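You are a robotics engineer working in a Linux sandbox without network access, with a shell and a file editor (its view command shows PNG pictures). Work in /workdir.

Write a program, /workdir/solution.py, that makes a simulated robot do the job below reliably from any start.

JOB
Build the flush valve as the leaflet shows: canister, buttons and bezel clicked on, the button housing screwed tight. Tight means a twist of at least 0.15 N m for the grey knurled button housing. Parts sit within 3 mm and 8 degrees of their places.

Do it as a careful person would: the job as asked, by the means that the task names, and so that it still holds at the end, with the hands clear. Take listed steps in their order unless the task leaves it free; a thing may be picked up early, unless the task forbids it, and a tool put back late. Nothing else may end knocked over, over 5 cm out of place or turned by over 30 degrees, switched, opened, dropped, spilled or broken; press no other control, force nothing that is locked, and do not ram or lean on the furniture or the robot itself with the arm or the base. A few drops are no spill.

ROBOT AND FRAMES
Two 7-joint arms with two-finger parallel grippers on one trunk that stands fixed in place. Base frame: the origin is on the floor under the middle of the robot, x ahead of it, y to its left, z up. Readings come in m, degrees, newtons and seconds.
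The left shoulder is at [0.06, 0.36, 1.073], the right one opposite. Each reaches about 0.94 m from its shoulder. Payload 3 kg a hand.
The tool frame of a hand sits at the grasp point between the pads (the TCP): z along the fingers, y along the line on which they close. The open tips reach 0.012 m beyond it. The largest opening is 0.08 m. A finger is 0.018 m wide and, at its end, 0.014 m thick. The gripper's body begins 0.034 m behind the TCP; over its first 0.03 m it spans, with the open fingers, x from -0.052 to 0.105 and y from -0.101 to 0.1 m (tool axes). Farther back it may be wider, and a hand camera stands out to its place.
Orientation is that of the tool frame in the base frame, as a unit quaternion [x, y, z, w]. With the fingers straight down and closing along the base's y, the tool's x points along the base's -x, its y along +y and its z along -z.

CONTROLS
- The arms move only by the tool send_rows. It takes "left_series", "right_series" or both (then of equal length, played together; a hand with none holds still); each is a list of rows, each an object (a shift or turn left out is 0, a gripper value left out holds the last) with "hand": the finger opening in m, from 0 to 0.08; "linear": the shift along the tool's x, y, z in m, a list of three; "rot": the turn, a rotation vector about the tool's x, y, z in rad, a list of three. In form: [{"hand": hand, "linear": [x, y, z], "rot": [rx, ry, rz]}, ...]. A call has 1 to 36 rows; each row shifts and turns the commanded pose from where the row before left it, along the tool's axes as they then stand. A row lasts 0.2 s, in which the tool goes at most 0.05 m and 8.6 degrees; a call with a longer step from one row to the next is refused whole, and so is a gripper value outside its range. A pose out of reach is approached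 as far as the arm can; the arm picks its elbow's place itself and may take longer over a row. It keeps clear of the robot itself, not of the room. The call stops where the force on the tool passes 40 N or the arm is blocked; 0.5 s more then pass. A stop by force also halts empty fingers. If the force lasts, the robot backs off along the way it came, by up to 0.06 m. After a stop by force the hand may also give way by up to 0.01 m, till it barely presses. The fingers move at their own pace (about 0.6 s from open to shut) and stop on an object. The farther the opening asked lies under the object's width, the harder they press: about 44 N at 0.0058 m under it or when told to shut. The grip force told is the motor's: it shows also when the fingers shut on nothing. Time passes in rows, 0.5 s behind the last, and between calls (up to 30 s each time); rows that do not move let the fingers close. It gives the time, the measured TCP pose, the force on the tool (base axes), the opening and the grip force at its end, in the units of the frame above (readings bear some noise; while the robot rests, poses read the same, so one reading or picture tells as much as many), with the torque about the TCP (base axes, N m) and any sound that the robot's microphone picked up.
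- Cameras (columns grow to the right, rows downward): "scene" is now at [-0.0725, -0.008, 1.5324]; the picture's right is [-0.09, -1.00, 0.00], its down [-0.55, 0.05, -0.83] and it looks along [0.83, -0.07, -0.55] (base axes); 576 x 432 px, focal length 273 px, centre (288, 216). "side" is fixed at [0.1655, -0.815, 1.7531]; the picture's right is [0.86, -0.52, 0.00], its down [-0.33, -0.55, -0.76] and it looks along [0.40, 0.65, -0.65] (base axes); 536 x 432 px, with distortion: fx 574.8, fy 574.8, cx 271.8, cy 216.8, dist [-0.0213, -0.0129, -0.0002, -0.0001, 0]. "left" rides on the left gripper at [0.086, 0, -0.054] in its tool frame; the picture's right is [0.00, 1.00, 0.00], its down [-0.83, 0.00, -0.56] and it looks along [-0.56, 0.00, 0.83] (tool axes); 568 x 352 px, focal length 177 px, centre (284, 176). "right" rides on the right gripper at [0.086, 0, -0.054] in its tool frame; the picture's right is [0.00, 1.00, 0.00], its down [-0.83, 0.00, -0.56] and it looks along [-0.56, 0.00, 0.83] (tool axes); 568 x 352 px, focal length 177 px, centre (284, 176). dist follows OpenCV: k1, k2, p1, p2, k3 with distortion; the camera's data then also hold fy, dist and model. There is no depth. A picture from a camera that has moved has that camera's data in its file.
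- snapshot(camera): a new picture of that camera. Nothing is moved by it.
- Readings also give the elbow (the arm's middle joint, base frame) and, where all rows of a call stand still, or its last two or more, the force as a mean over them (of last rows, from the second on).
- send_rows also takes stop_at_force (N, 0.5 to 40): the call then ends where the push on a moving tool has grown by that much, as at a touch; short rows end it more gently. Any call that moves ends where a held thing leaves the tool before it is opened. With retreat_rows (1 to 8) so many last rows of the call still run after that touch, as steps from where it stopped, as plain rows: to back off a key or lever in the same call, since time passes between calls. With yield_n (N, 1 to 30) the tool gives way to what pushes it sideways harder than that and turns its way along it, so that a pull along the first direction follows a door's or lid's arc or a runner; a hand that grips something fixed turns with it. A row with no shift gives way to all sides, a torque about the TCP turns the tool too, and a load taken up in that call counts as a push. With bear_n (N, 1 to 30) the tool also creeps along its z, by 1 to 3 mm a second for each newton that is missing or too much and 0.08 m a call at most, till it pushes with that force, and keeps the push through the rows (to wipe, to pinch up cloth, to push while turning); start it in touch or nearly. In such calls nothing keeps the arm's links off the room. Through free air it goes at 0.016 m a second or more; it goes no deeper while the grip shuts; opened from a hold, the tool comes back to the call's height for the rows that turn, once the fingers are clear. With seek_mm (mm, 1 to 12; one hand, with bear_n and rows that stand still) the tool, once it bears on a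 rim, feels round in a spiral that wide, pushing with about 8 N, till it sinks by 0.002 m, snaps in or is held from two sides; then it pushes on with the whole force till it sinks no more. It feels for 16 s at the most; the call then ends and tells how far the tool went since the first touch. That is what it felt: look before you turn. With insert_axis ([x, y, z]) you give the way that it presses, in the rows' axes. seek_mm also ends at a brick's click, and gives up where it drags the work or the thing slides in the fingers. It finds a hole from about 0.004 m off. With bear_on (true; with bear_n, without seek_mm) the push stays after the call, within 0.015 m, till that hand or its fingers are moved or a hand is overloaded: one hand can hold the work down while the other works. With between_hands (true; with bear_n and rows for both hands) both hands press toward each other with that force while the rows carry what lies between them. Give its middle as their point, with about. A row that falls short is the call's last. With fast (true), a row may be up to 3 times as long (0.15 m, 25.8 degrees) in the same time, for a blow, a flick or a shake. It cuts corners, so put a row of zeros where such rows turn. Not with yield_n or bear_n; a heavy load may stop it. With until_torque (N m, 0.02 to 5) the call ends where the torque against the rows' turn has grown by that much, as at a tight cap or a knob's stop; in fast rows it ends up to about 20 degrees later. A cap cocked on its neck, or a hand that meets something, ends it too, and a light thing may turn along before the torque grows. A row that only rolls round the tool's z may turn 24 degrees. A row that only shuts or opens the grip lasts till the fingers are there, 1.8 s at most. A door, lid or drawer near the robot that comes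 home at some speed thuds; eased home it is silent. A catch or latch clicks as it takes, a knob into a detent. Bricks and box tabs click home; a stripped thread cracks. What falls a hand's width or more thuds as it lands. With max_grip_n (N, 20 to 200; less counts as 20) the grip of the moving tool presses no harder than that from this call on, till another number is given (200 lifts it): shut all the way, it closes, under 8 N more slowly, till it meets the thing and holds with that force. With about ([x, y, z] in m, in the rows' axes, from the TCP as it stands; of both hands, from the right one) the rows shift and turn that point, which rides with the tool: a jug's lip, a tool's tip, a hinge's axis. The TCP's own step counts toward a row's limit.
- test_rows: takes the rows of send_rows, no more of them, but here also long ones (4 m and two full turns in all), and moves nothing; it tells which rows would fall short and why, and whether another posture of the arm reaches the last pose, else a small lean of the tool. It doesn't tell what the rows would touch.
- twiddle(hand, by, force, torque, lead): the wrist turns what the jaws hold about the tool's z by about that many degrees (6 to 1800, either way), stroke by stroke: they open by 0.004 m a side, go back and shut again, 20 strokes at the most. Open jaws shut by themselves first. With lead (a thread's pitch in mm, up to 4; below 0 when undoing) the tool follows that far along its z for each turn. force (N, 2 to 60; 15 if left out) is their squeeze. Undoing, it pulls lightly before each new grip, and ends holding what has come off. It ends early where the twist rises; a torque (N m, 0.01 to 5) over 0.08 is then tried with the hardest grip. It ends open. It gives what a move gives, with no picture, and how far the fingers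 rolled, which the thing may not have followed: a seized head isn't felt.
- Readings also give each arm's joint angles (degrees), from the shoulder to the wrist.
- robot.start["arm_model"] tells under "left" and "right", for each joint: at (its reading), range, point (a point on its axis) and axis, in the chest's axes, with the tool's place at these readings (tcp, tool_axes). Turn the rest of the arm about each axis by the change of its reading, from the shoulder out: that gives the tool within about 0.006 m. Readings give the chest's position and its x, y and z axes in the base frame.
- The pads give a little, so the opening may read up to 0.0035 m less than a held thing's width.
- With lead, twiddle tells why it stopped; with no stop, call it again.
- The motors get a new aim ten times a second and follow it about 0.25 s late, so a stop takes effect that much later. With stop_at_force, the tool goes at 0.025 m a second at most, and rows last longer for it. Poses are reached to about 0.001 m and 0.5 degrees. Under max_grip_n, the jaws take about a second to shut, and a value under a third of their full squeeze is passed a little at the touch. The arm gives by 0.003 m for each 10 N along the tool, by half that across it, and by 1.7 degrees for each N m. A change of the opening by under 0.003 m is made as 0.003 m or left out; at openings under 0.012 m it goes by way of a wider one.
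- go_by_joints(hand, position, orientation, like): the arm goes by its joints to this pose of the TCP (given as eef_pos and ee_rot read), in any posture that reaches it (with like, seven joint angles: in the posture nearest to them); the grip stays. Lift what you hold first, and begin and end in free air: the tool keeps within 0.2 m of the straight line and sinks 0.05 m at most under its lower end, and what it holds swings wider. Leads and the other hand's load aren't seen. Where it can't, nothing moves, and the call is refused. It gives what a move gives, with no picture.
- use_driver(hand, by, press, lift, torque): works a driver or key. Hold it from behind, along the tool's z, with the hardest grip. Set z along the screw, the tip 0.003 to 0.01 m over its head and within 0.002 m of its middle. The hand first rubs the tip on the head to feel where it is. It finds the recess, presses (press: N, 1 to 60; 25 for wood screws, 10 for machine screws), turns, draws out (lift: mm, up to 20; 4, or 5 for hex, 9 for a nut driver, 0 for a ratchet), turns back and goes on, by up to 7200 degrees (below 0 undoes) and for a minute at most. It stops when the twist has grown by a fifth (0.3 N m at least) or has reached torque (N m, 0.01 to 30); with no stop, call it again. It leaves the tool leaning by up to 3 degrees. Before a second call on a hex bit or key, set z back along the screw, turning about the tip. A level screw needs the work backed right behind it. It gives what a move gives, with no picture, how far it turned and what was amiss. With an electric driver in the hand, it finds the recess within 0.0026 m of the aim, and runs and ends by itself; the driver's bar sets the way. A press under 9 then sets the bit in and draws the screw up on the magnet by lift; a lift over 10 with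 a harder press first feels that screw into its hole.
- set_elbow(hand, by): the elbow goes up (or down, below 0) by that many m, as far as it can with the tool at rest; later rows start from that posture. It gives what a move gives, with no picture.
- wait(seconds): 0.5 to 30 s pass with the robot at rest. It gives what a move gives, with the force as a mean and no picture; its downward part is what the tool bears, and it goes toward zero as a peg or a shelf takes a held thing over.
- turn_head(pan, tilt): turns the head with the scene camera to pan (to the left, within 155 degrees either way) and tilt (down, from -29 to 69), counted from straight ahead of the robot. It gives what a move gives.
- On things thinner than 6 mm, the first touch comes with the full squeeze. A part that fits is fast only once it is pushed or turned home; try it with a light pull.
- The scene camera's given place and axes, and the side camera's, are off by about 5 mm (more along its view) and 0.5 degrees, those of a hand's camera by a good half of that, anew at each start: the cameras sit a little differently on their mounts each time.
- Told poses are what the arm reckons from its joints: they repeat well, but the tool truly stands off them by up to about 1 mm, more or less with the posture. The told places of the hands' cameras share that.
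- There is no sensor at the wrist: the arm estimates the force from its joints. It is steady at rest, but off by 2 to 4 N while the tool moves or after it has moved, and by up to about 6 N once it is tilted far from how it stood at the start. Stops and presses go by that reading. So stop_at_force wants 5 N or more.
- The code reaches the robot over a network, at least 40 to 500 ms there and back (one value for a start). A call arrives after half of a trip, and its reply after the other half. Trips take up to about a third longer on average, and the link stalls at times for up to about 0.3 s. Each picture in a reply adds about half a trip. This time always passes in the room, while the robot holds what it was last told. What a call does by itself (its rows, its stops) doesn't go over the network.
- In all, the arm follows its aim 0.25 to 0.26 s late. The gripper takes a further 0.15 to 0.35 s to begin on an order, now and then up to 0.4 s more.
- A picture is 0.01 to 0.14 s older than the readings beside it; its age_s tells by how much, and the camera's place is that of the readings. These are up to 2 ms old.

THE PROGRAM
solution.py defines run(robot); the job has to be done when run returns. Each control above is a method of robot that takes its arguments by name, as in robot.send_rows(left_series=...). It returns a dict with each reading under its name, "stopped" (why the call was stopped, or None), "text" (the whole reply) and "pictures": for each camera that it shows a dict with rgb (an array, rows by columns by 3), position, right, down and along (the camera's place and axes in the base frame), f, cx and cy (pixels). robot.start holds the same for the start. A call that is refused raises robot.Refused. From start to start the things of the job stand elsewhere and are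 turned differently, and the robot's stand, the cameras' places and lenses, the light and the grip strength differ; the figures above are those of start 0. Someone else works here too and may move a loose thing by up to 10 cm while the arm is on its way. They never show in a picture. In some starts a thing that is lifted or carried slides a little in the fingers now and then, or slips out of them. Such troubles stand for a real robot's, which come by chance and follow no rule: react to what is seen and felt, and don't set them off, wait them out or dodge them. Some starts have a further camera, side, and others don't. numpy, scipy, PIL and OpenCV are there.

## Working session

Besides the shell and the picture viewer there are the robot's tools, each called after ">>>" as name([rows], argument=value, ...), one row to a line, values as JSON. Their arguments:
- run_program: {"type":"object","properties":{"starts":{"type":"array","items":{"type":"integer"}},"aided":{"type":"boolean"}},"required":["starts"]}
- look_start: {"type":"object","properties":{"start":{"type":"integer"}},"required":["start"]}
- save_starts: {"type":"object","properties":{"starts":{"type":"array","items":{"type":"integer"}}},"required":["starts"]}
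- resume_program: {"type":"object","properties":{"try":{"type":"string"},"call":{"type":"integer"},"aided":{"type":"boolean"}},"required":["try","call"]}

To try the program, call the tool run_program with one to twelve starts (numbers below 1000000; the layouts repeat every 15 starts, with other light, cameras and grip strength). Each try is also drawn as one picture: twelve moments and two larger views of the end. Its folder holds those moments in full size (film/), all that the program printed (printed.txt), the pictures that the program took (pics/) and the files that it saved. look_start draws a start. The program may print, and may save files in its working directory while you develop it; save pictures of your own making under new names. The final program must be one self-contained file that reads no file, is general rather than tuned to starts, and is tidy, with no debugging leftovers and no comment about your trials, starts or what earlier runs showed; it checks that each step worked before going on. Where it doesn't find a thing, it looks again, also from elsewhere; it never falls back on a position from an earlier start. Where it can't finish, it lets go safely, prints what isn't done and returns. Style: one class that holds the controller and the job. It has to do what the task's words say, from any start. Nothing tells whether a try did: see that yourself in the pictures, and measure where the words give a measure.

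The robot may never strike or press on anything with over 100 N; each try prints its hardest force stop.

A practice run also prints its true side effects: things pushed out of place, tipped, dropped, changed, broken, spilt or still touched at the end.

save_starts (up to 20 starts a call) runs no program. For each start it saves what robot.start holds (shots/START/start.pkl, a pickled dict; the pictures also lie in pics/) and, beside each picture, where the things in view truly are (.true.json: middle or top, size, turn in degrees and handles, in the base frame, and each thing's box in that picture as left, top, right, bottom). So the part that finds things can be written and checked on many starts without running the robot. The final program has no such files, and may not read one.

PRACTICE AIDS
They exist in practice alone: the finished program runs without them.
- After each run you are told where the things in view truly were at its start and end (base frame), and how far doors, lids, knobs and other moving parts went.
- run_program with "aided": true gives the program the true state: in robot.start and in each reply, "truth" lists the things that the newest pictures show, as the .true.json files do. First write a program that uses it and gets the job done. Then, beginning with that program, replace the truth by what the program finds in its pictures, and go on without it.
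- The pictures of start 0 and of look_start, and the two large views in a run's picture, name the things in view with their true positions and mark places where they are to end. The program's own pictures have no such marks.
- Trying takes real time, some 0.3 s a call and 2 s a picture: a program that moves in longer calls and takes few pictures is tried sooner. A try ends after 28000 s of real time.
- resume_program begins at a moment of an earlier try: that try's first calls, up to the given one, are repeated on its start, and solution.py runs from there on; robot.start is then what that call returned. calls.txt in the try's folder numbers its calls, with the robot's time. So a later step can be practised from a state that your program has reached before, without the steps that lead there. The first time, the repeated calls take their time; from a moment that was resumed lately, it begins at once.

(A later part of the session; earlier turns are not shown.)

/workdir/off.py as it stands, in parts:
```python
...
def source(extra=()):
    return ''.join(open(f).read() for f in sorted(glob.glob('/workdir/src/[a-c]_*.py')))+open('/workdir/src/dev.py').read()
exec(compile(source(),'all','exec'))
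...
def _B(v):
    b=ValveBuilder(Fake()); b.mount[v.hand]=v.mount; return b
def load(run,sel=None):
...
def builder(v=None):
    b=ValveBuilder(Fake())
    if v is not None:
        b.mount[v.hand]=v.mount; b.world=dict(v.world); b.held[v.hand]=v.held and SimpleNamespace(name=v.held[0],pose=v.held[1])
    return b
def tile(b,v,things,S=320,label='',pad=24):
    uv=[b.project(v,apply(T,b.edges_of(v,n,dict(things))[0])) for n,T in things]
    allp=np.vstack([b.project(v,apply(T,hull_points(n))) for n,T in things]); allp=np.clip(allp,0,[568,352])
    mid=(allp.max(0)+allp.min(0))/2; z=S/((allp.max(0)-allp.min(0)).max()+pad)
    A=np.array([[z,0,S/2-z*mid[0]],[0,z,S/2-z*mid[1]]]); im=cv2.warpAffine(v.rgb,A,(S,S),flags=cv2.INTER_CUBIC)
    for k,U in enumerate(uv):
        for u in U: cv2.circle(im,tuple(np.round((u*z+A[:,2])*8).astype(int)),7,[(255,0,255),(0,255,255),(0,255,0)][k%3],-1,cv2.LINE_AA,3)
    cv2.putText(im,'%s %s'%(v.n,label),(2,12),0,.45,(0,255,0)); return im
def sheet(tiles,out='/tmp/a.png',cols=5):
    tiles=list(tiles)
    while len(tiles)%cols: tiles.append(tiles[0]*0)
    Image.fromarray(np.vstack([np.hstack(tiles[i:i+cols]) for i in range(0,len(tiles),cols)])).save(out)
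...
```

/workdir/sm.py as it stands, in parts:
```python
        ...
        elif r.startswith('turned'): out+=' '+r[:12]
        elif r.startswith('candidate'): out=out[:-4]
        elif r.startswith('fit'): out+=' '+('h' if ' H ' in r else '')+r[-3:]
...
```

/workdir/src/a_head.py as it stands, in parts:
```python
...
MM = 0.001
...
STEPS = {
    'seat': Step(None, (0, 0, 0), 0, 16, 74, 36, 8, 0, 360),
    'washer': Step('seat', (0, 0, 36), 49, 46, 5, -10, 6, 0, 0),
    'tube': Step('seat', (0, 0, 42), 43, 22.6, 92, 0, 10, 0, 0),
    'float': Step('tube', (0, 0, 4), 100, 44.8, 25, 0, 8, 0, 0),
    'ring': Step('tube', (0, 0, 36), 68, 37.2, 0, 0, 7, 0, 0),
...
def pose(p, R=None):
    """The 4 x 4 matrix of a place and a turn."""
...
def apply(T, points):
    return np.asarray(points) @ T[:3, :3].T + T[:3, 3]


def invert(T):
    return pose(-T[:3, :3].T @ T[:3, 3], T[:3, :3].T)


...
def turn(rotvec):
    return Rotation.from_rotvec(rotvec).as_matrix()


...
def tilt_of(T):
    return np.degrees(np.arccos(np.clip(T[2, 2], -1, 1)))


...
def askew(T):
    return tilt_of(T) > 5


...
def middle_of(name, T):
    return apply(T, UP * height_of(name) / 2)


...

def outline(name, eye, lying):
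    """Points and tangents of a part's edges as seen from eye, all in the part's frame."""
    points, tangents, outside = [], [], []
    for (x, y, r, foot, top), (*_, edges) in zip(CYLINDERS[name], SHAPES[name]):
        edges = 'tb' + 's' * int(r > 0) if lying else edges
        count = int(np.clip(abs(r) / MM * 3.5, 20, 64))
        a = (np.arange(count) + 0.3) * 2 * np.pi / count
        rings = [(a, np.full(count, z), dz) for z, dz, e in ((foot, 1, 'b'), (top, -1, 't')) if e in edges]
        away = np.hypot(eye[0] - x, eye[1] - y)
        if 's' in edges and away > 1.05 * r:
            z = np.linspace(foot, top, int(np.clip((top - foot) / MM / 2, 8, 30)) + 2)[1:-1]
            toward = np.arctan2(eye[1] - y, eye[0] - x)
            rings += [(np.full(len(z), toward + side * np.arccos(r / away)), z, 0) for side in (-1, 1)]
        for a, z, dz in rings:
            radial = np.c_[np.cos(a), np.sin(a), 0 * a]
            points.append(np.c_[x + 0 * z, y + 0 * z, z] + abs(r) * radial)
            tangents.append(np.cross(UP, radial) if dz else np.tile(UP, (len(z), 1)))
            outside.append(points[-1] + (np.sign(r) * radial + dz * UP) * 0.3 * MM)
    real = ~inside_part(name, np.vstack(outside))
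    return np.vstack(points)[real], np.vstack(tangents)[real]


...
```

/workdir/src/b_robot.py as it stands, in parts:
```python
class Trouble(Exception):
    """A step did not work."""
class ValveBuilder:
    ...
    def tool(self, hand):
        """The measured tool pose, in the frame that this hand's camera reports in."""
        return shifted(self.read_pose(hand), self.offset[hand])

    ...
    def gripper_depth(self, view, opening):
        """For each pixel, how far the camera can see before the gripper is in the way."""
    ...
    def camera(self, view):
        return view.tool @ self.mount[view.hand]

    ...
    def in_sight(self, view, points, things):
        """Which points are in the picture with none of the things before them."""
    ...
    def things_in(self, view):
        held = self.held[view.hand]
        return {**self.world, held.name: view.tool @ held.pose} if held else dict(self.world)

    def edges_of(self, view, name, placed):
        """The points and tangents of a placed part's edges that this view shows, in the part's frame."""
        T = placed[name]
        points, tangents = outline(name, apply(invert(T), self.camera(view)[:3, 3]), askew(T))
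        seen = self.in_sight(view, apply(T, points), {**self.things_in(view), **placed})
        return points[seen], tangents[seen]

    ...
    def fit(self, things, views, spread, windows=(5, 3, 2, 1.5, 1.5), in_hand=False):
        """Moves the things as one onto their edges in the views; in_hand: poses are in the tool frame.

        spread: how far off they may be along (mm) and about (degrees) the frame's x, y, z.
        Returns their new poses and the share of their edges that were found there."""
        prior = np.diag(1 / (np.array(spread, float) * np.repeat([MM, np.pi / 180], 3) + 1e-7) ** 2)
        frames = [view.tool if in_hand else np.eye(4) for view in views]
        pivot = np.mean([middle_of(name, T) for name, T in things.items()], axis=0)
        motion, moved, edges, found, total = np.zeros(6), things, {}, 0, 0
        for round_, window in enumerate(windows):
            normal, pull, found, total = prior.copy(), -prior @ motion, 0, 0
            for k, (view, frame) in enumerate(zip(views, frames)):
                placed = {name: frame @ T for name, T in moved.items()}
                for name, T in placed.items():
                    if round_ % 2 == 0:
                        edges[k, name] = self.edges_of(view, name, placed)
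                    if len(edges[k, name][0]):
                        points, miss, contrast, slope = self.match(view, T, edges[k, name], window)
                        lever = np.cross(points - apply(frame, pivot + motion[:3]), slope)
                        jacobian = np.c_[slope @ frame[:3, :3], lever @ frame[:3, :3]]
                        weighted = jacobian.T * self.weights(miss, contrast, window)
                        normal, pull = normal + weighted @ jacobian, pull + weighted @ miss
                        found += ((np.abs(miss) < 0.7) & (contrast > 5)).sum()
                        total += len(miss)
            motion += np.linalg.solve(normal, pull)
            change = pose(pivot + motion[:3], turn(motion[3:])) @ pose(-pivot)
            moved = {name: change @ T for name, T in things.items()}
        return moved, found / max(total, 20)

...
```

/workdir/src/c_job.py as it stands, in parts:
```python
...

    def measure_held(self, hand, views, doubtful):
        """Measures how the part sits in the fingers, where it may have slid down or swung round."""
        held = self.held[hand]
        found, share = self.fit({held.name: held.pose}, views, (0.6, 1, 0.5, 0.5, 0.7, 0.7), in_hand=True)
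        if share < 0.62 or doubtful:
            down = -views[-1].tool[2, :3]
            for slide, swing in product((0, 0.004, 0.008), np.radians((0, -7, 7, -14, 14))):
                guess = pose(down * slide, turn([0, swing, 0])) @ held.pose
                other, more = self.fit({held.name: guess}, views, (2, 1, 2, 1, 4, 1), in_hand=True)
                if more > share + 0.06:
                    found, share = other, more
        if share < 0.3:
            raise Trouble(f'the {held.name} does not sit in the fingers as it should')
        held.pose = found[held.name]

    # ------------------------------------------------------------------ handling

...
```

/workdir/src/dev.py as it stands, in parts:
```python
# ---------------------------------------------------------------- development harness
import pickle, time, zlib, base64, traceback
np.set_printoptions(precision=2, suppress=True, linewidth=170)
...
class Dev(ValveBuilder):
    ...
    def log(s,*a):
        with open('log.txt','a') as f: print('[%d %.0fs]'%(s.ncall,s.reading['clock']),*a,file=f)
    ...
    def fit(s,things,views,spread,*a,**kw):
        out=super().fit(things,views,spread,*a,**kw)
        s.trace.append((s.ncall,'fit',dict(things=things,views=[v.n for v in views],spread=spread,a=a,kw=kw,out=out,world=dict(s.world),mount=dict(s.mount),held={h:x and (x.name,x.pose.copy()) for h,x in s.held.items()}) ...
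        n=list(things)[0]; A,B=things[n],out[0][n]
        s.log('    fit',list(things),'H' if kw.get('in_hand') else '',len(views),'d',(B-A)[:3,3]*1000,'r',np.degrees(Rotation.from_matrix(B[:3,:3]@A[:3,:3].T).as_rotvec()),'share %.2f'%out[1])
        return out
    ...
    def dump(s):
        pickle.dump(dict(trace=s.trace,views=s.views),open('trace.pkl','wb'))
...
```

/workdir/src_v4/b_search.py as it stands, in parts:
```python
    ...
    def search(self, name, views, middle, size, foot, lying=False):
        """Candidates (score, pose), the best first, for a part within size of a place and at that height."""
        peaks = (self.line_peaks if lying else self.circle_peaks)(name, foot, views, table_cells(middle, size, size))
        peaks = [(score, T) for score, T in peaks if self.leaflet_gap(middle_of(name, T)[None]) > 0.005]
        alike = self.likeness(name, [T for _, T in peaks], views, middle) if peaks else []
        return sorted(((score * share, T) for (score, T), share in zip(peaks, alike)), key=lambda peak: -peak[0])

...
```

```bash
cd /workdir && cat > /tmp/h5.py <<'EOF'
exec(open('/workdir/off.py').read())
C=pickle.load(open('/tmp/held.pkl','rb'))
def prep(c):
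    vs=[]
    for u in c['views']:
        v=SimpleNamespace(**u); v.mount=c['mount'][v.hand]; v.rgb=np.asarray(Image.open(v.file).convert('RGB')); v.image=cv2.GaussianBlur(v.rgb.astype(np.float32),(0,0),.6); v.depth=_B(v).gripper_depth(v,v.opening); vs.append(v)
    b=builder(); b.mount=c['mount']; b.world=c['world']; return b,vs
if __name__=='__main__':
    tiles=[]
    for name in ['small button','large button','green rod','washer','ring','float']:
        cs=sorted([c for c in C if c['name']==name and c['tilt']<2],key=lambda c:c['share'])
        for c in [cs[0],cs[1],cs[len(cs)//2],cs[-1]]:
            b,vs=prep(c); v=vs[-1]; tiles.append(tile(b,v,[(name,v.tool@c['first'])],250,label=c['run'][-3:]+' %.2f'%c['share']))
    sheet(tiles,cols=4)
    for name in STEPS:
        cs=[c for c in C if c['name']==name]
        if cs: print(name,len(cs),'share',np.percentile([c['share'] for c in cs],[5,25,50,95]),'fit shift',np.mean([(middle_of(name,c['first'])-middle_of(name,c['P']))*1000 for c in cs],0),np.std([(middle_of(name,c['first'])-middle_of(name,c['P']))*1000 for c in cs],0))
EOF
python /tmp/h5.py
```

```text
washer 31 share [0.59 0.72 0.8  0.9 ] fit shift [-0.24  0.07 -0.04] [0.19 0.17 0.21]
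tube 25 share [0.74 0.79 0.82 0.88] fit shift [-0.24 -0.01  0.37] [0.17 0.13 0.24]
float 27 share [0.5  0.57 0.69 0.77] fit shift [-0.62  0.03 -0.03] [0.24 0.11 0.27]
ring 26 share [0.46 0.63 0.65 0.73] fit shift [-0.01  0.18 -0.24] [0.18 0.16 0.14]
canister 26 share [0.71 0.77 0.81 0.91] fit shift [-0.08 -0.02 -0.21] [0.28 0.14 0.32]
pipe 25 share [0.62 0.77 0.81 0.91] fit shift [-0.01  0.07  0.06] [0.25 0.18 0.33]
brace 26 share [0.66 0.78 0.81 0.9 ] fit shift [-0.16  0.01  0.01] [0.18 0.11 0.22]
housing 23 share [0.85 0.88 0.9  0.96] fit shift [-0.09 -0.01 -0.19] [0.24 0.13 0.33]
green rod 24 share [0.67 0.7  0.74 1.  ] fit shift [-0.02 -0.   -0.05] [0.15 0.19 0.15]
blue rod 22 share [0.64 0.69 0.72 0.82] fit shift [0.06 0.   0.02] [0.13 0.22 0.13]
small button 23 share [0.44 0.69 0.8  0.91] fit shift [-0.02 -0.01 -0.09] [0.17 0.18 0.21]
large button 20 share [0.59 0.77 0.82 0.95] fit shift [-0.01  0.04 -0.09] [0.23 0.2  0.28]
bezel 23 share [0.49 0.78 0.84 0.94] fit shift [ 0.18  0.05 -0.04] [0.29 0.17 0.26]
```

View /tmp/a.png

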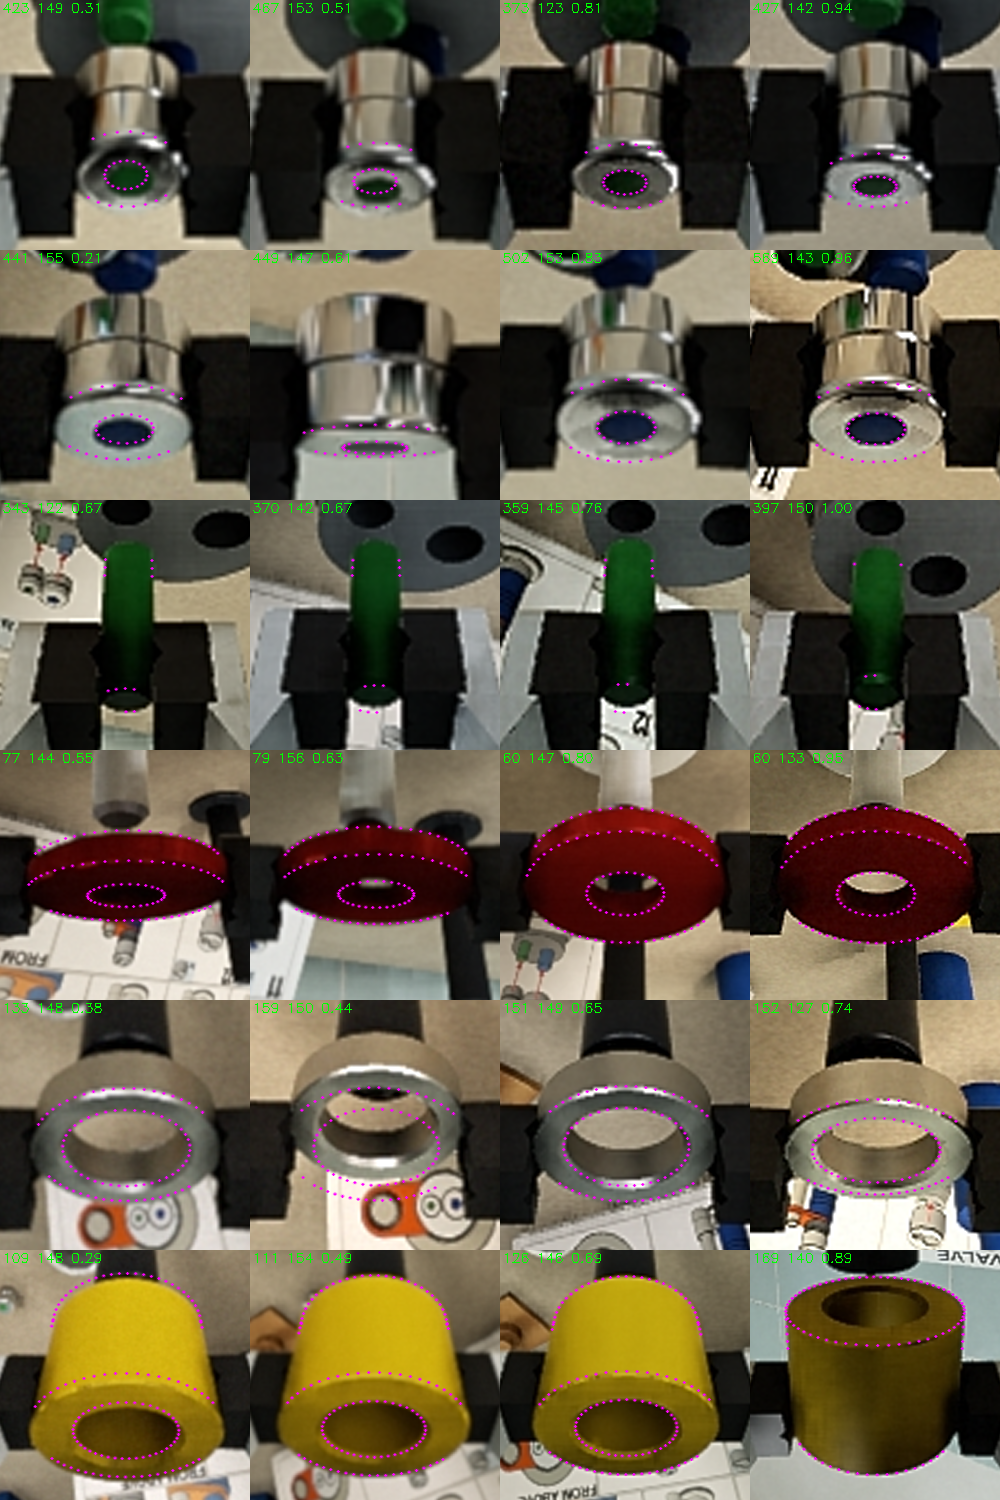

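```bash
cd /workdir && cat > /tmp/h6.py <<'EOF'
exec(open('/tmp/h5.py').read().split("if __name__")[0])
import itertools
real_askew=askew
def setedges(mode):
    def edges_of(self,view,name,placed):
        T=placed[name]
        points,tangents=outline(name,apply(invert(T),self.camera(view)[:3,3]),askew(T) if mode=='auto' else mode=='all')
        seen=self.in_sight(view,apply(T,points),{**self.things_in(view),**placed}); return points[seen],tangents[seen]
    ValveBuilder.edges_of=edges_of
def v0(b,vs,name,P):
    setedges('auto')
    found,share=b.fit({name:P},vs,(0.6,1,0.5,0.5,0.7,0.7),in_hand=True)
    if share<.62:
        down=-vs[-1].tool[2,:3]
        for slide,swing in product((0,.004,.008),np.radians((0,-7,7,-14,14))):
            o,m=b.fit({name:pose(down*slide,turn([0,swing,0]))@P},vs,(2,1,2,1,4,1),in_hand=True)
            if m>share+.06: found,share=o,m
    return found[name],share
def table(b,vs,name,P,mode):
    setedges(mode); down=-vs[-1].tool[2,:3]; R={}
    for slide in np.arange(-3,9.1,1.5):
        for swing in (0,-4,4,-8,8,-12,12):
            o,m=b.fit({name:pose(down*slide*MM,turn([0,np.radians(swing),0]))@P},vs[-2:],(0.6,1,0.8,0.5,1.5 if swing else .7,0.7),(4,3,2,1.5),in_hand=True)
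            R[slide,swing]=(o[name],m)
    return R
k=int(sys.argv[1]); rng=np.random.default_rng(k); out=[]
sel=[c for i,c in enumerate(C) if c['tilt']<90 and (c['share']<.6 or c['tilt']>2 or i%5==0)][k::2]
for c in sel:
    b,vs=prep(c); name=c['name']; down=-vs[-1].tool[2,:3]
    for pert in [(0,0)]+([(rng.uniform(2,7),0),(rng.uniform(0,3),rng.choice([-1,1])*rng.uniform(5,12))] if c['share']>.6 and c['tilt']<2 else []):
        P=invert(pose(down*pert[0]*MM,turn([0,np.radians(pert[1]),0])))@c['P']
        out.append(dict(c={q:c[q] for q in('run','n','name','share','tilt','P','first','true')},tool=vs[-1].tool,pert=pert,v0=v0(b,vs,name,P),own=table(b,vs,name,P,'own'),all=table(b,vs,name,P,'all')))
pickle.dump(out,open('/tmp/bench%d.pkl'%k,'wb'))
EOF
export OMP_NUM_THREADS=1 OPENBLAS_NUM_THREADS=1; time (python /tmp/h6.py 0 & python /tmp/h6.py 1; wait)
```

```text
real	4m21.185s
user	8m9.674s
sys	0m0.419s
```

```bash
cd /workdir && cat > /tmp/h7.py <<'EOF'
exec(open('/workdir/off.py').read())
B=sum([pickle.load(open('/tmp/bench%d.pkl'%k,'rb')) for k in(0,1)],[])
def pick(R,a,b_,c0=0): return max(R,key=lambda k:R[k][1]-a*abs(k[0])-b_*abs(k[1])-c0*(k[1]!=0))
def err(e,T):
    c=e['c']; ref=c['first'] if c['share']>.6 else c['P']; W=e['tool']
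    d=((W@T)-(W@ref))[:3,3]*1000
    return np.hypot(*d[:2]),abs(d[2]),tilt_of(invert(ref)@T)
def special(e): c=e['c']; return c['tilt']>2 or abs((c['true']-middle_of(c['name'],c['P']))[2])>.003
M={'v0':lambda e:e['v0'][0]}
for mode in('own','all'):
    for a,b_,c0 in((.005,.005,0),(.01,.01,0),(.01,.005,.05),(.01,.003,.1),(.02,.01,.05)):
        M['%s %g %g %g'%(mode,a,b_,c0)]=lambda e,mode=mode,a=a,b_=b_,c0=c0:e[mode][pick(e[mode],a,b_,c0)][0]
for a,b_,c0 in((.005,.005,0),(.01,.005,.05),(.005,.003,.03)):
    def f(e,a=a,b_=b_,c0=c0):
        R={k:(e['all'][k][0],(e['all'][k][1]+e['own'][k][1])/2) for k in e['all']}; return R[pick(R,a,b_,c0)][0]
    M['both %g %g %g'%(a,b_,c0)]=f
G={'plain good':lambda e:e['pert']==(0,0) and e['c']['share']>.6,'plain low':lambda e:e['pert']==(0,0) and e['c']['share']<=.6,'slide':lambda e:e['pert'][0] and not e['pert'][1],'swing':lambda e:e['pert'][1]}
for m,f in M.items():
    o='%-22s'%m
    for g,s in G.items():
        E=np.array([err(e,f(e)) for e in B if s(e) and not special(e)])
        o+=' | %s n%d xy>1.2:%2d z>2:%2d t>3:%2d'%(g[:9],len(E),(E[:,0]>1.2).sum(),(E[:,1]>2).sum(),(E[:,2]>3).sum())
    print(o)
for e in B:
    if special(e):
        c=e['c']; print(c['run'],c['n'],c['name'],'tilt',c['tilt'],'dz %.1f'%((c['true']-middle_of(c['name'],c['P']))[2]*1000),[(mode,pick(e[mode],.01,.005,.05),'%.2f/%.2f'%(e[mode][pick(e[mode],.01,.005,.05)][1],e[mode][0,0][1])) for mode in('own','all')])
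EOF
python /tmp/h7.py | sed 's/np.float64//g'
```

```text
v0                     | plain goo n60 xy>1.2: 1 z>2: 0 t>3: 1 | plain low n19 xy>1.2:10 z>2: 0 t>3: 8 | slide n59 xy>1.2: 6 z>2: 8 t>3: 6 | swing n59 xy>1.2:18 z>2:15 t>3:20
own 0.005 0.005 0      | plain goo n60 xy>1.2: 8 z>2: 0 t>3: 8 | plain low n19 xy>1.2: 1 z>2: 1 t>3: 4 | slide n59 xy>1.2: 7 z>2: 0 t>3: 7 | swing n59 xy>1.2: 9 z>2: 2 t>3: 3
own 0.01 0.01 0        | plain goo n60 xy>1.2: 6 z>2: 0 t>3: 6 | plain low n19 xy>1.2: 1 z>2: 1 t>3: 4 | slide n59 xy>1.2: 5 z>2: 1 t>3: 6 | swing n59 xy>1.2:12 z>2: 3 t>3: 6
own 0.01 0.005 0.05    | plain goo n60 xy>1.2: 5 z>2: 0 t>3: 5 | plain low n19 xy>1.2: 1 z>2: 1 t>3: 1 | slide n59 xy>1.2: 3 z>2: 2 t>3: 3 | swing n59 xy>1.2:12 z>2: 4 t>3: 7
own 0.01 0.003 0.1     | plain goo n60 xy>1.2: 4 z>2: 0 t>3: 4 | plain low n19 xy>1.2: 1 z>2: 1 t>3: 1 | slide n59 xy>1.2: 2 z>2: 2 t>3: 2 | swing n59 xy>1.2:11 z>2: 3 t>3: 7
own 0.02 0.01 0.05     | plain goo n60 xy>1.2: 5 z>2: 0 t>3: 5 | plain low n19 xy>1.2: 0 z>2: 1 t>3: 1 | slide n59 xy>1.2: 2 z>2: 2 t>3: 2 | swing n59 xy>1.2:12 z>2: 4 t>3: 8
all 0.005 0.005 0      | plain goo n60 xy>1.2: 6 z>2: 0 t>3: 6 | plain low n19 xy>1.2: 3 z>2: 1 t>3: 3 | slide n59 xy>1.2: 3 z>2: 0 t>3: 4 | swing n59 xy>1.2: 7 z>2: 1 t>3: 2
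all 0.01 0.01 0        | plain goo n60 xy>1.2: 4 z>2: 0 t>3: 4 | plain low n19 xy>1.2: 3 z>2: 1 t>3: 3 | slide n59 xy>1.2: 2 z>2: 0 t>3: 3 | swing n59 xy>1.2: 7 z>2: 1 t>3: 2
all 0.01 0.005 0.05    | plain goo n60 xy>1.2: 2 z>2: 0 t>3: 2 | plain low n19 xy>1.2: 3 z>2: 1 t>3: 2 | slide n59 xy>1.2: 0 z>2: 1 t>3: 1 | swing n59 xy>1.2: 7 z>2: 1 t>3: 3
all 0.01 0.003 0.1     | plain goo n60 xy>1.2: 0 z>2: 0 t>3: 0 | plain low n19 xy>1.2: 2 z>2: 1 t>3: 2 | slide n59 xy>1.2: 0 z>2: 1 t>3: 1 | swing n59 xy>1.2: 9 z>2: 2 t>3: 4
all 0.02 0.01 0.05     | plain goo n60 xy>1.2: 2 z>2: 0 t>3: 2 | plain low n19 xy>1.2: 2 z>2: 1 t>3: 2 | slide n59 xy>1.2: 0 z>2: 1 t>3: 1 | swing n59 xy>1.2: 9 z>2: 1 t>3: 5
both 0.005 0.005 0     | plain goo n60 xy>1.2: 7 z>2: 0 t>3: 7 | plain low n19 xy>1.2: 3 z>2: 1 t>3: 3 | slide n59 xy>1.2: 7 z>2: 1 t>3: 7 | swing n59 xy>1.2: 6 z>2: 1 t>3: 0
both 0.01 0.005 0.05   | plain goo n60 xy>1.2: 5 z>2: 0 t>3: 5 | plain low n19 xy>1.2: 2 z>2: 1 t>3: 2 | slide n59 xy>1.2: 4 z>2: 1 t>3: 4 | swing n59 xy>1.2: 8 z>2: 2 t>3: 2
both 0.005 0.003 0.03  | plain goo n60 xy>1.2: 6 z>2: 0 t>3: 6 | plain low n19 xy>1.2: 3 z>2: 1 t>3: 2 | slide n59 xy>1.2: 6 z>2: 1 t>3: 6 | swing n59 xy>1.2: 8 z>2: 2 t>3: 1
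022_start141 446 green rod tilt 9 dz -0.8 [('own', ((1.5), 12), '1.00/0.65'), ('all', ((0.0), 8), '0.96/0.52')]
030_start151 458 small button tilt 3 dz -0.4 [('own', ((0.0), 0), '0.67/0.67'), ('all', ((0.0), 0), '0.67/0.67')]
030_start156 553 bezel tilt 5 dz -1.4 [('own', ((-1.5), -4), '0.69/0.49'), ('all', ((-1.5), -4), '0.73/0.51')]
022_start141 398 green rod tilt 8 dz -0.4 [('own', ((0.0), 4), '0.95/0.60'), ('all', ((0.0), 8), '0.96/0.50')]
022_start141 486 green rod tilt 9 dz -0.6 [('own', ((1.5), 12), '1.00/0.70'), ('all', ((3.0), 4), '0.98/0.52')]
030_start150 159 ring tilt 0 dz 4.7 [('own', ((6.0), -4), '0.74/0.39'), ('all', ((6.0), 0), '0.73/0.32')]
030_start151 274 brace tilt 1 dz 5.7 [('own', ((6.0), 0), '0.93/0.22'), ('all', ((6.0), 0), '0.75/0.23')]
030_start151 452 small button tilt 5 dz -1.3 [('own', ((9.0), 0), '0.77/0.44'), ('all', ((-1.5), 0), '0.71/0.44')]
030_start153 473 small button tilt 13 dz -0.6 [('own', ((0.0), -12), '0.82/0.53'), ('all', ((-1.5), 0), '0.79/0.59')]
030_start156 503 bezel tilt 6 dz -1.7 [('own', ((-1.5), -4), '0.74/0.50'), ('all', ((-1.5), -4), '0.76/0.52')]
```

```bash
cd /workdir && python - <<'EOF'
p='src/c_job.py'; s=open(p).read()
a=s.index("    def measure_held("); b=s.index("    # ------------------------------------------------------------------ handling")
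s=s[:a]+'''    def measure_held(self, hand, views, doubtful):
        """Measures how the part sits in the fingers, where it may have slid down or, more seldom, swung round."""
        held, down, fits = self.held[hand], -views[-1].tool[2, :3], []
        for slide, swing in product(np.arange(-3, 9.1, 1.5), range(-12, 13, 4)):
            guess = pose(down * slide * MM, turn([0, np.radians(swing), 0])) @ held.pose
            found, share = self.fit({held.name: guess}, views[-2:], (0.6, 1, 0.8, 0.5, 1.5 if swing else 0.7, 0.7),
                                    (4, 3, 2, 1.5), in_hand=True)
            odds = 0.01 * abs(slide) + 0.003 * abs(swing) + (0.04 if doubtful else 0.09) * bool(swing)
            fits.append((share - odds, found[held.name]))
        score, found = max(fits, key=lambda outcome: outcome[0])
        self.log('held', '%.2f' % score, (found - held.pose)[:3, 3] * 1000, 'swing %.1f' % tilt_of(invert(held.pose) @ found))
        if score < 0.3:
            raise Trouble(f'the {held.name} does not sit in the fingers as it should')
        held.pose = found

'''+s[b:]
open(p,'w').write(s)
p='src/b_robot.py'; s=open(p).read()
s=s.replace('''    def edges_of(self, view, name, placed):
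        """The points and tangents of a placed part's edges that this view shows, in the part's frame."""
        T = placed[name]
        points, tangents = outline(name, apply(invert(T), self.camera(view)[:3, 3]), askew(T))''','''    def edges_of(self, view, name, placed, in_hand=False):
        """The points and tangents of a placed part's edges that this view shows, in the part's frame."""
        T = placed[name]
        points, tangents = outline(name, apply(invert(T), self.camera(view)[:3, 3]), in_hand or askew(T))''')
s=s.replace("edges[k, name] = self.edges_of(view, name, placed)","edges[k, name] = self.edges_of(view, name, placed, in_hand)")
open(p,'w').write(s)
p='src/a_head.py'; s=open(p).read()
s=s.replace('''def outline(name, eye, lying):
    """Points and tangents of a part's edges as seen from eye, all in the part's frame."""''','''def outline(name, eye, every):
    """Points and tangents of a part's clear edges, or of every edge, as seen from eye, all in the part's frame."""''').replace("'tb' + 's' * int(r > 0) if lying else edges","'tb' + 's' * int(r > 0) if every else edges")
open(p,'w').write(s)
p='src/dev.py'; s=open(p).read()
s=s.replace("        out=super().fit(things,views,spread,*a,**kw)\n","        out=super().fit(things,views,spread,*a,**kw)\n        if kw.get('in_hand') and not np.allclose(list(things.values())[0],s.held[views[0].hand].pose) or sys._getframe(2).f_code.co_name=='refit' or sys._getframe(1).f_code.co_name=='refit' and len(a[0])>4: return out\n").replace("import pickle, time,","import sys, pickle, time,")
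open(p,'w').write(s)
p='sm.py'; s=open(p).read()
s=s.replace("        elif r.startswith('candidate')","        elif r.startswith('held'): out+=' H'+r.split()[1][1:]+(' '+r[10:] if float(r.split()[-1])>2.5 or max(abs(float(x)) for x in re.search(r'\\[(.*)\\]',r).group(1).split())>2 else '')\n        elif r.startswith('candidate')")
open(p,'w').write(s)
EOF
cat > /tmp/h8.py <<'EOF'
exec(open('/tmp/h7.py').read().split("M={")[0])
for name in STEPS:
    x=[e['all'][pick(e['all'],.01,.003,.09)][1] for e in B if e['c']['name']==name]
    if x: print(name,np.percentile(x,[0,10,50,100]))
EOF
python /tmp/h8.py; python sm.py 030_start151 | cut -c1-600 | grep "canister\|brace\|small"
```

```text
washer [0.58 0.61 0.72 0.86]
tube [0.73 0.73 0.81 0.89]
float [0.54 0.58 0.68 0.8 ]
ring [0.62 0.64 0.73 0.76]
canister [0.72 0.74 0.82 0.91]
pipe [0.6  0.74 0.83 0.94]
brace [0.54 0.55 0.7  0.75]
housing [0.88 0.89 0.93 0.96]
green rod [0.87 0.89 0.96 1.  ]
blue rod [0.84 0.87 0.91 1.  ]
small button [0.67 0.69 0.8  0.91]
large button [0.75 0.76 0.84 0.93]
bezel [0.73 0.76 0.85 0.95]
140/292s canister left p5 5 0 -5 d0 .85 g32.8 <the canister slipped out of the fingers> .96 .85 .19 .27 .23 .25 .33 .25 .26 .84 .13 .25 .23 .23 .26 .77 .23 .28 .16 .26 .27 .29 .28 .25 .23 .35 .25 .18 .19 .23 .15 .85 .26 .20 .30 .24 .26 .25 .19 .85 .27 .26 .17 .26 .22 .86 .21 .22 .27 .22 .18 .46 .16 .25 .24 .53 .27 .28 .29 .25 .31 .22 .28 .29 .28 .28 .19 .30 .26 .19 .24 .22 .16 .32 .27 .26 .18 .23 .19 .30 .29 .29 .29 .29 .28 .21 .35 .22 .27 .28 .26 .28 .26 .19 .18 .22 .27 .23 .24 .08 .09 .24 .20 .85 .85 .28 .27 .20 .29 .31 .12 .28 .34 .21 .24 .25 .16 .29 .27 .19 .86 .85 .27 .28 .28 .36 .21 .22 
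161/326s canister left p5 5 -10 -1 d0 .86 g32.5 .74 .76 h.85 h.85 h.44 h.33 h.28 h.21 h.49 h.30 h.26 h.26 h.22 h.40 h.25 h.25 h.18 h.17 o v1.96 SNAP click28
213/446s brace left p10 10 67 -28 d0 .97 .46 g44.1 .75 .82 h.65 o v5.9 X X X X X X X X X X .68 .77 h.23 h.23 h.28 h.22 h.30 h.21 h.50 h.27 h.25 h.29 h.18 h.79 h.32 h.28 h.28 h.28 o v-0.37 <moved brace [ 0. -1. -6.] yaw 0> .43
435/841s small button right p5 5 10 61 d0 .90 g16.0 .79 .81 .82 .82 .83 .81 .80 .80 h.44 h.53 h.67 h.55 h.52 h.41 h.62 h.59 h.62 h.49 h.56 h.67 h.54 h.65 h.49 h.50 <replanned True> .75 .83 .83 .83 .83 .83 .84 .83 h.66 h.72 h.62 h.76 h.57 h.69 h.40 h.51 h.49 h.52 h.58 h.59 h.57 h.50 h.56 h.54 o v0.52 SNAP click14
```

```bash
cd /workdir && cat mk.sh && wc -l src/*.py && cat src/x4.py && cat src/dev.py
```

```text
#!/bin/bash
# mk.sh xfile [state.pkl ...]
cd /workdir/src; cat [a-c]_*.py dev.py > ../solution.py; x=$1; shift
if [ -n "$1" ]; then echo "BLOB=[" >> ../solution.py; for f in "$@"; do echo "'$(base64 -w0 /workdir/$f)'," >> ../solution.py; done; echo "]" >> ../solution.py; fi
cat $x.py >> ../solution.py; python -m py_compile ../solution.py
  410 src/a_head.py
  300 src/b_robot.py
  236 src/b_search.py
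  528 src/c_job.py
   84 src/dev.py
    8 src/x1.py
   11 src/x2.py
   12 src/x3.py
   25 src/x4.py
    9 src/x5.py
   19 src/x6.py
   27 src/x7.py
 1669 total
TOPPLE=['tube','tube','canister','pipe','green rod','blue rod','small button','large button','float','bezel','housing']; NTOP=0
def run(robot):
    b=Dev(robot)
    try:
        if 'BLOB' in globals() and robot.start['clock']>5:
            b.restore(BLOB)
            if b.lost: b.free_hands()
        else:
            rng=np.random.default_rng(int(robot.start['pictures']['scene']['rgb'].sum()))
            b.topple={str(n):rng.uniform(0,.7) for n in rng.permutation(TOPPLE)[:NTOP]}; b.log('topple',b.topple)
            b.survey(0); b.built=['seat']
            b.log('leaflet',ps(b.leaflet)); b.log('err',*['%s %.1f'%(n[:4],1000*np.linalg.norm((T-b.truth[n])[:3,3])) for n,T in b.world.items() if n in b.truth])
            b.checkpoint('survey')
        if b.built[-1]=='housing' and b.holding(): b.persist(b.screw,'housing'); b.persist(b.press_home,'housing')
        b.topple.update(globals().get('MORE',{}))
        for name in list(STEPS)[len(b.built):]:
            b.persist(b.put_on,name)
            if name=='housing': b.checkpoint('screw'); b.persist(b.screw,name)
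            if name=='housing' or STEPS[name].click: b.persist(b.press_home,name)
            b.checkpoint(name)
        for hand in HANDS: b.park(hand)
        print('done',b.reading['clock'],b.snaps,b.pops)
    except Exception:
        b.log(traceback.format_exc()); print(traceback.format_exc()[-100:])
    b.dump()

# ---------------------------------------------------------------- development harness
import sys, pickle, time, zlib, base64, traceback
np.set_printoptions(precision=2, suppress=True, linewidth=170)
NAMES={'valve seat':'seat','red seal washer':'washer','black piston tube':'tube','yellow float':'float','steel weight ring':'ring','white overflow pipe':'pipe','orange pipe brace':'brace','blue push rod':'blue rod','green push rod':'green rod','blue valve canister':'canister','grey knurled button housing':'housing','large flush button':'large button','small flush button':'small button','chrome button bezel':'bezel','valve parts board':'board'}
def true_poses(truth):
    out={}
    for t in truth or []:
        if t['name'] in NAMES:
            n=NAMES[t['name']]; R=yawed(t['yaw']); p=np.array([*t['centre'][:2],t['foot_top_z'][0]])
            if n=='seat': p-=R@[0.015,0,0]
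            if t.get('tilt',0)>20: p=np.array(t['centre']); R=R@turn([0,np.radians(t['tilt']),0])
            out[n]=pose(p,R)
    return out
def ps(T): return '%s yaw %.1f tilt %.1f'%(np.round(T[:3,3]*1000,1),heading_along(T) if toppled(T) else yaw_of(T),tilt_of(T))
class Dev(ValveBuilder):
    def __init__(s,robot):
        s.topple={}; s.ncall=0; s.trace=[]; s.tiles=[]; s.truth={}; s.views=[]
        super().__init__(robot); s.truth.update(true_poses(robot.start.get('truth')))
    def log(s,*a):
        with open('log.txt','a') as f: print('[%d %.0fs]'%(s.ncall,s.reading['clock']),*a,file=f)
    def state_of(self, hand, goal):
        T = self.tool(hand) @ self.held[hand].pose
        return (T[:3, 3] - goal[:3, 3]) * 1000, '%.2f' % tilt_of(T), self.reading[hand + '_contact_force'], self.opening(hand) * 1000
    def mishap(s,hand,name):
        """practice only: has the fingers open during the next carry"""
        if name in s.topple: s.drop_at=s.topple.pop(name)
    def call(s,control,**kw):
        key=next((k for k in kw if k.endswith('_series')),None)
        if key and getattr(s,'drop_at',None) is not None:
            hand=key[:-7]; rows=kw[key]; k=int(s.drop_at*len(rows)); s.drop_at=None; held=s.held[hand]
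            rows=[dict(r) for r in rows[:k+4]]; rows[max(k-1,0)]['hand']=min(held.width+.02,.08); s.held[hand]=None
            super().call(control,**{key:rows}); s.aim[hand]=s.read_pose(hand); s.world[held.name]=s.tool(hand)@held.pose
            raise s.missing(held.name,'the %s was let fall'%held.name)
        return super().call(control,**kw)
    def note(s,control,kw,rep):
        s.ncall+=1
        new=true_poses(rep.get('truth')); busy=[h.name for h in s.held.values() if h]+s.built
        for n,T in new.items():
            if n in s.truth and n not in busy and np.linalg.norm((T-s.truth[n])[:3,3])>.004: s.log('note moved',n,(T-s.truth[n])[:3,3]*1000,'yaw %.0f'%wrap(yaw_of(T)-yaw_of(s.truth[n])))
        s.truth.update(new)
        s.trace.append((s.ncall,control,{k:(v if 'series' not in k else len(v)) for k,v in kw.items()},rep['text'],rep.get('truth')))
        known=('stops so far','left_mean force','right_mean force','stopped','text','clock','truth','pictures','taken','chest position','chest axes','head pan, tilt')
        extra={k:v for k,v in rep.items() if k not in known and not any(k.endswith(e) for e in('_eef_pos','_ee_rot','_contact_force','_moment','_gripper_width','_grasp_force','_joint angles','_elbow',"z of"))}
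        extra={k:v for k,v in extra.items() if not k.startswith('stopped')}
        if extra or rep['stopped']: s.log('  >>',(rep['stopped'] or '')[:70],extra or '')
    def snap(s,hand):
        v=super().snap(hand); v.n=s.ncall
        s.views.append(dict(n=v.n,hand=hand,tool=v.tool,f=v.f,opening=s.opening(hand),centre=v.centre,mount=s.mount[hand].copy(),world=dict(s.world),held=None if not s.held[hand] else (s.held[hand].name,s.held[hand].pose.copy()),truth=dict(s.truth)))
        return v
    def fit(s,things,views,spread,*a,**kw):
        out=super().fit(things,views,spread,*a,**kw)
        if kw.get('in_hand') and not np.allclose(list(things.values())[0],s.held[views[0].hand].pose) or sys._getframe(2).f_code.co_name=='refit' or sys._getframe(1).f_code.co_name=='refit' and len(a[0])>4: return out
        s.trace.append((s.ncall,'fit',dict(things=things,views=[v.n for v in views],spread=spread,a=a,kw=kw,out=out,world=dict(s.world),mount=dict(s.mount),held={h:x and (x.name,x.pose.copy()) for h,x in s.held.items()}),'',None))
        n=list(things)[0]; A,B=things[n],out[0][n]
        s.log('    fit',list(things),'H' if kw.get('in_hand') else '',len(views),'d',(B-A)[:3,3]*1000,'r',np.degrees(Rotation.from_matrix(B[:3,:3]@A[:3,:3].T).as_rotvec()),'share %.2f'%out[1])
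        return out
    def state(s): return {k:getattr(s,k) for k in('aim','offset','mount','held','world','leaflet','built','truth','snaps','pops','ncall','lost','home','turned','topple')}
    def checkpoint(s,tag):
        pickle.dump(s.state(),open('state_%d.pkl'%s.ncall,'wb')); s.log('== checkpoint',tag)
    def restore(s,blob):
        S=[pickle.loads(base64.b64decode(x)) for x in blob]
        S=min(S,key=lambda S:sum(difference(S['aim'][h],s.read_pose(h)) for h in HANDS))
        for k,v in S.items(): setattr(s,k,v)
        if 'clicks' in S: s.snaps=S['clicks']
    def dump(s):
        pickle.dump(dict(trace=s.trace,views=s.views),open('trace.pkl','wb'))
    def report(s,C,found):
        out=[]
        for n in STEPS:
            c=sorted(C[n],key=lambda o:-o[0])
            if not c: continue
            if n not in found: out.append(n[:4]+' MISSING %.0f'%(100*c[0][0])); continue
            sc=[x for x,T in c if T is found[n]][0]; riv=[x for x,T in c if np.linalg.norm((T-found[n])[:2,3])>.012 and apart(n,T,found)]
            err=np.linalg.norm((found[n]-s.truth[n])[:3,3])*1000 if n in s.truth else -1
            out.append('%s %.0f/%.0f'%(n[:4],100*sc,100*(riv or [0])[0])+(' ERR%.0f'%err if err>6 else ''))
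        s.log('found',*out)
    def tr(s,*names):
        s.log('truth',*['%s %s;'%(n,ps(s.truth[n])) for n in names if n in s.truth])
    def yaws(s,tag):
        t=s.truth
        if all(n in t for n in('seat','canister','brace','housing')):
            S,C,B,H=(yaw_of(t[n]) for n in('seat','canister','brace','housing')); s.log('note yaws',tag,'| true S %.0f H-C %.0f B-S %.0f'%(S,wrap(H-C),wrap(B-S,180)))
        else: s.log('note yaws',tag)
```

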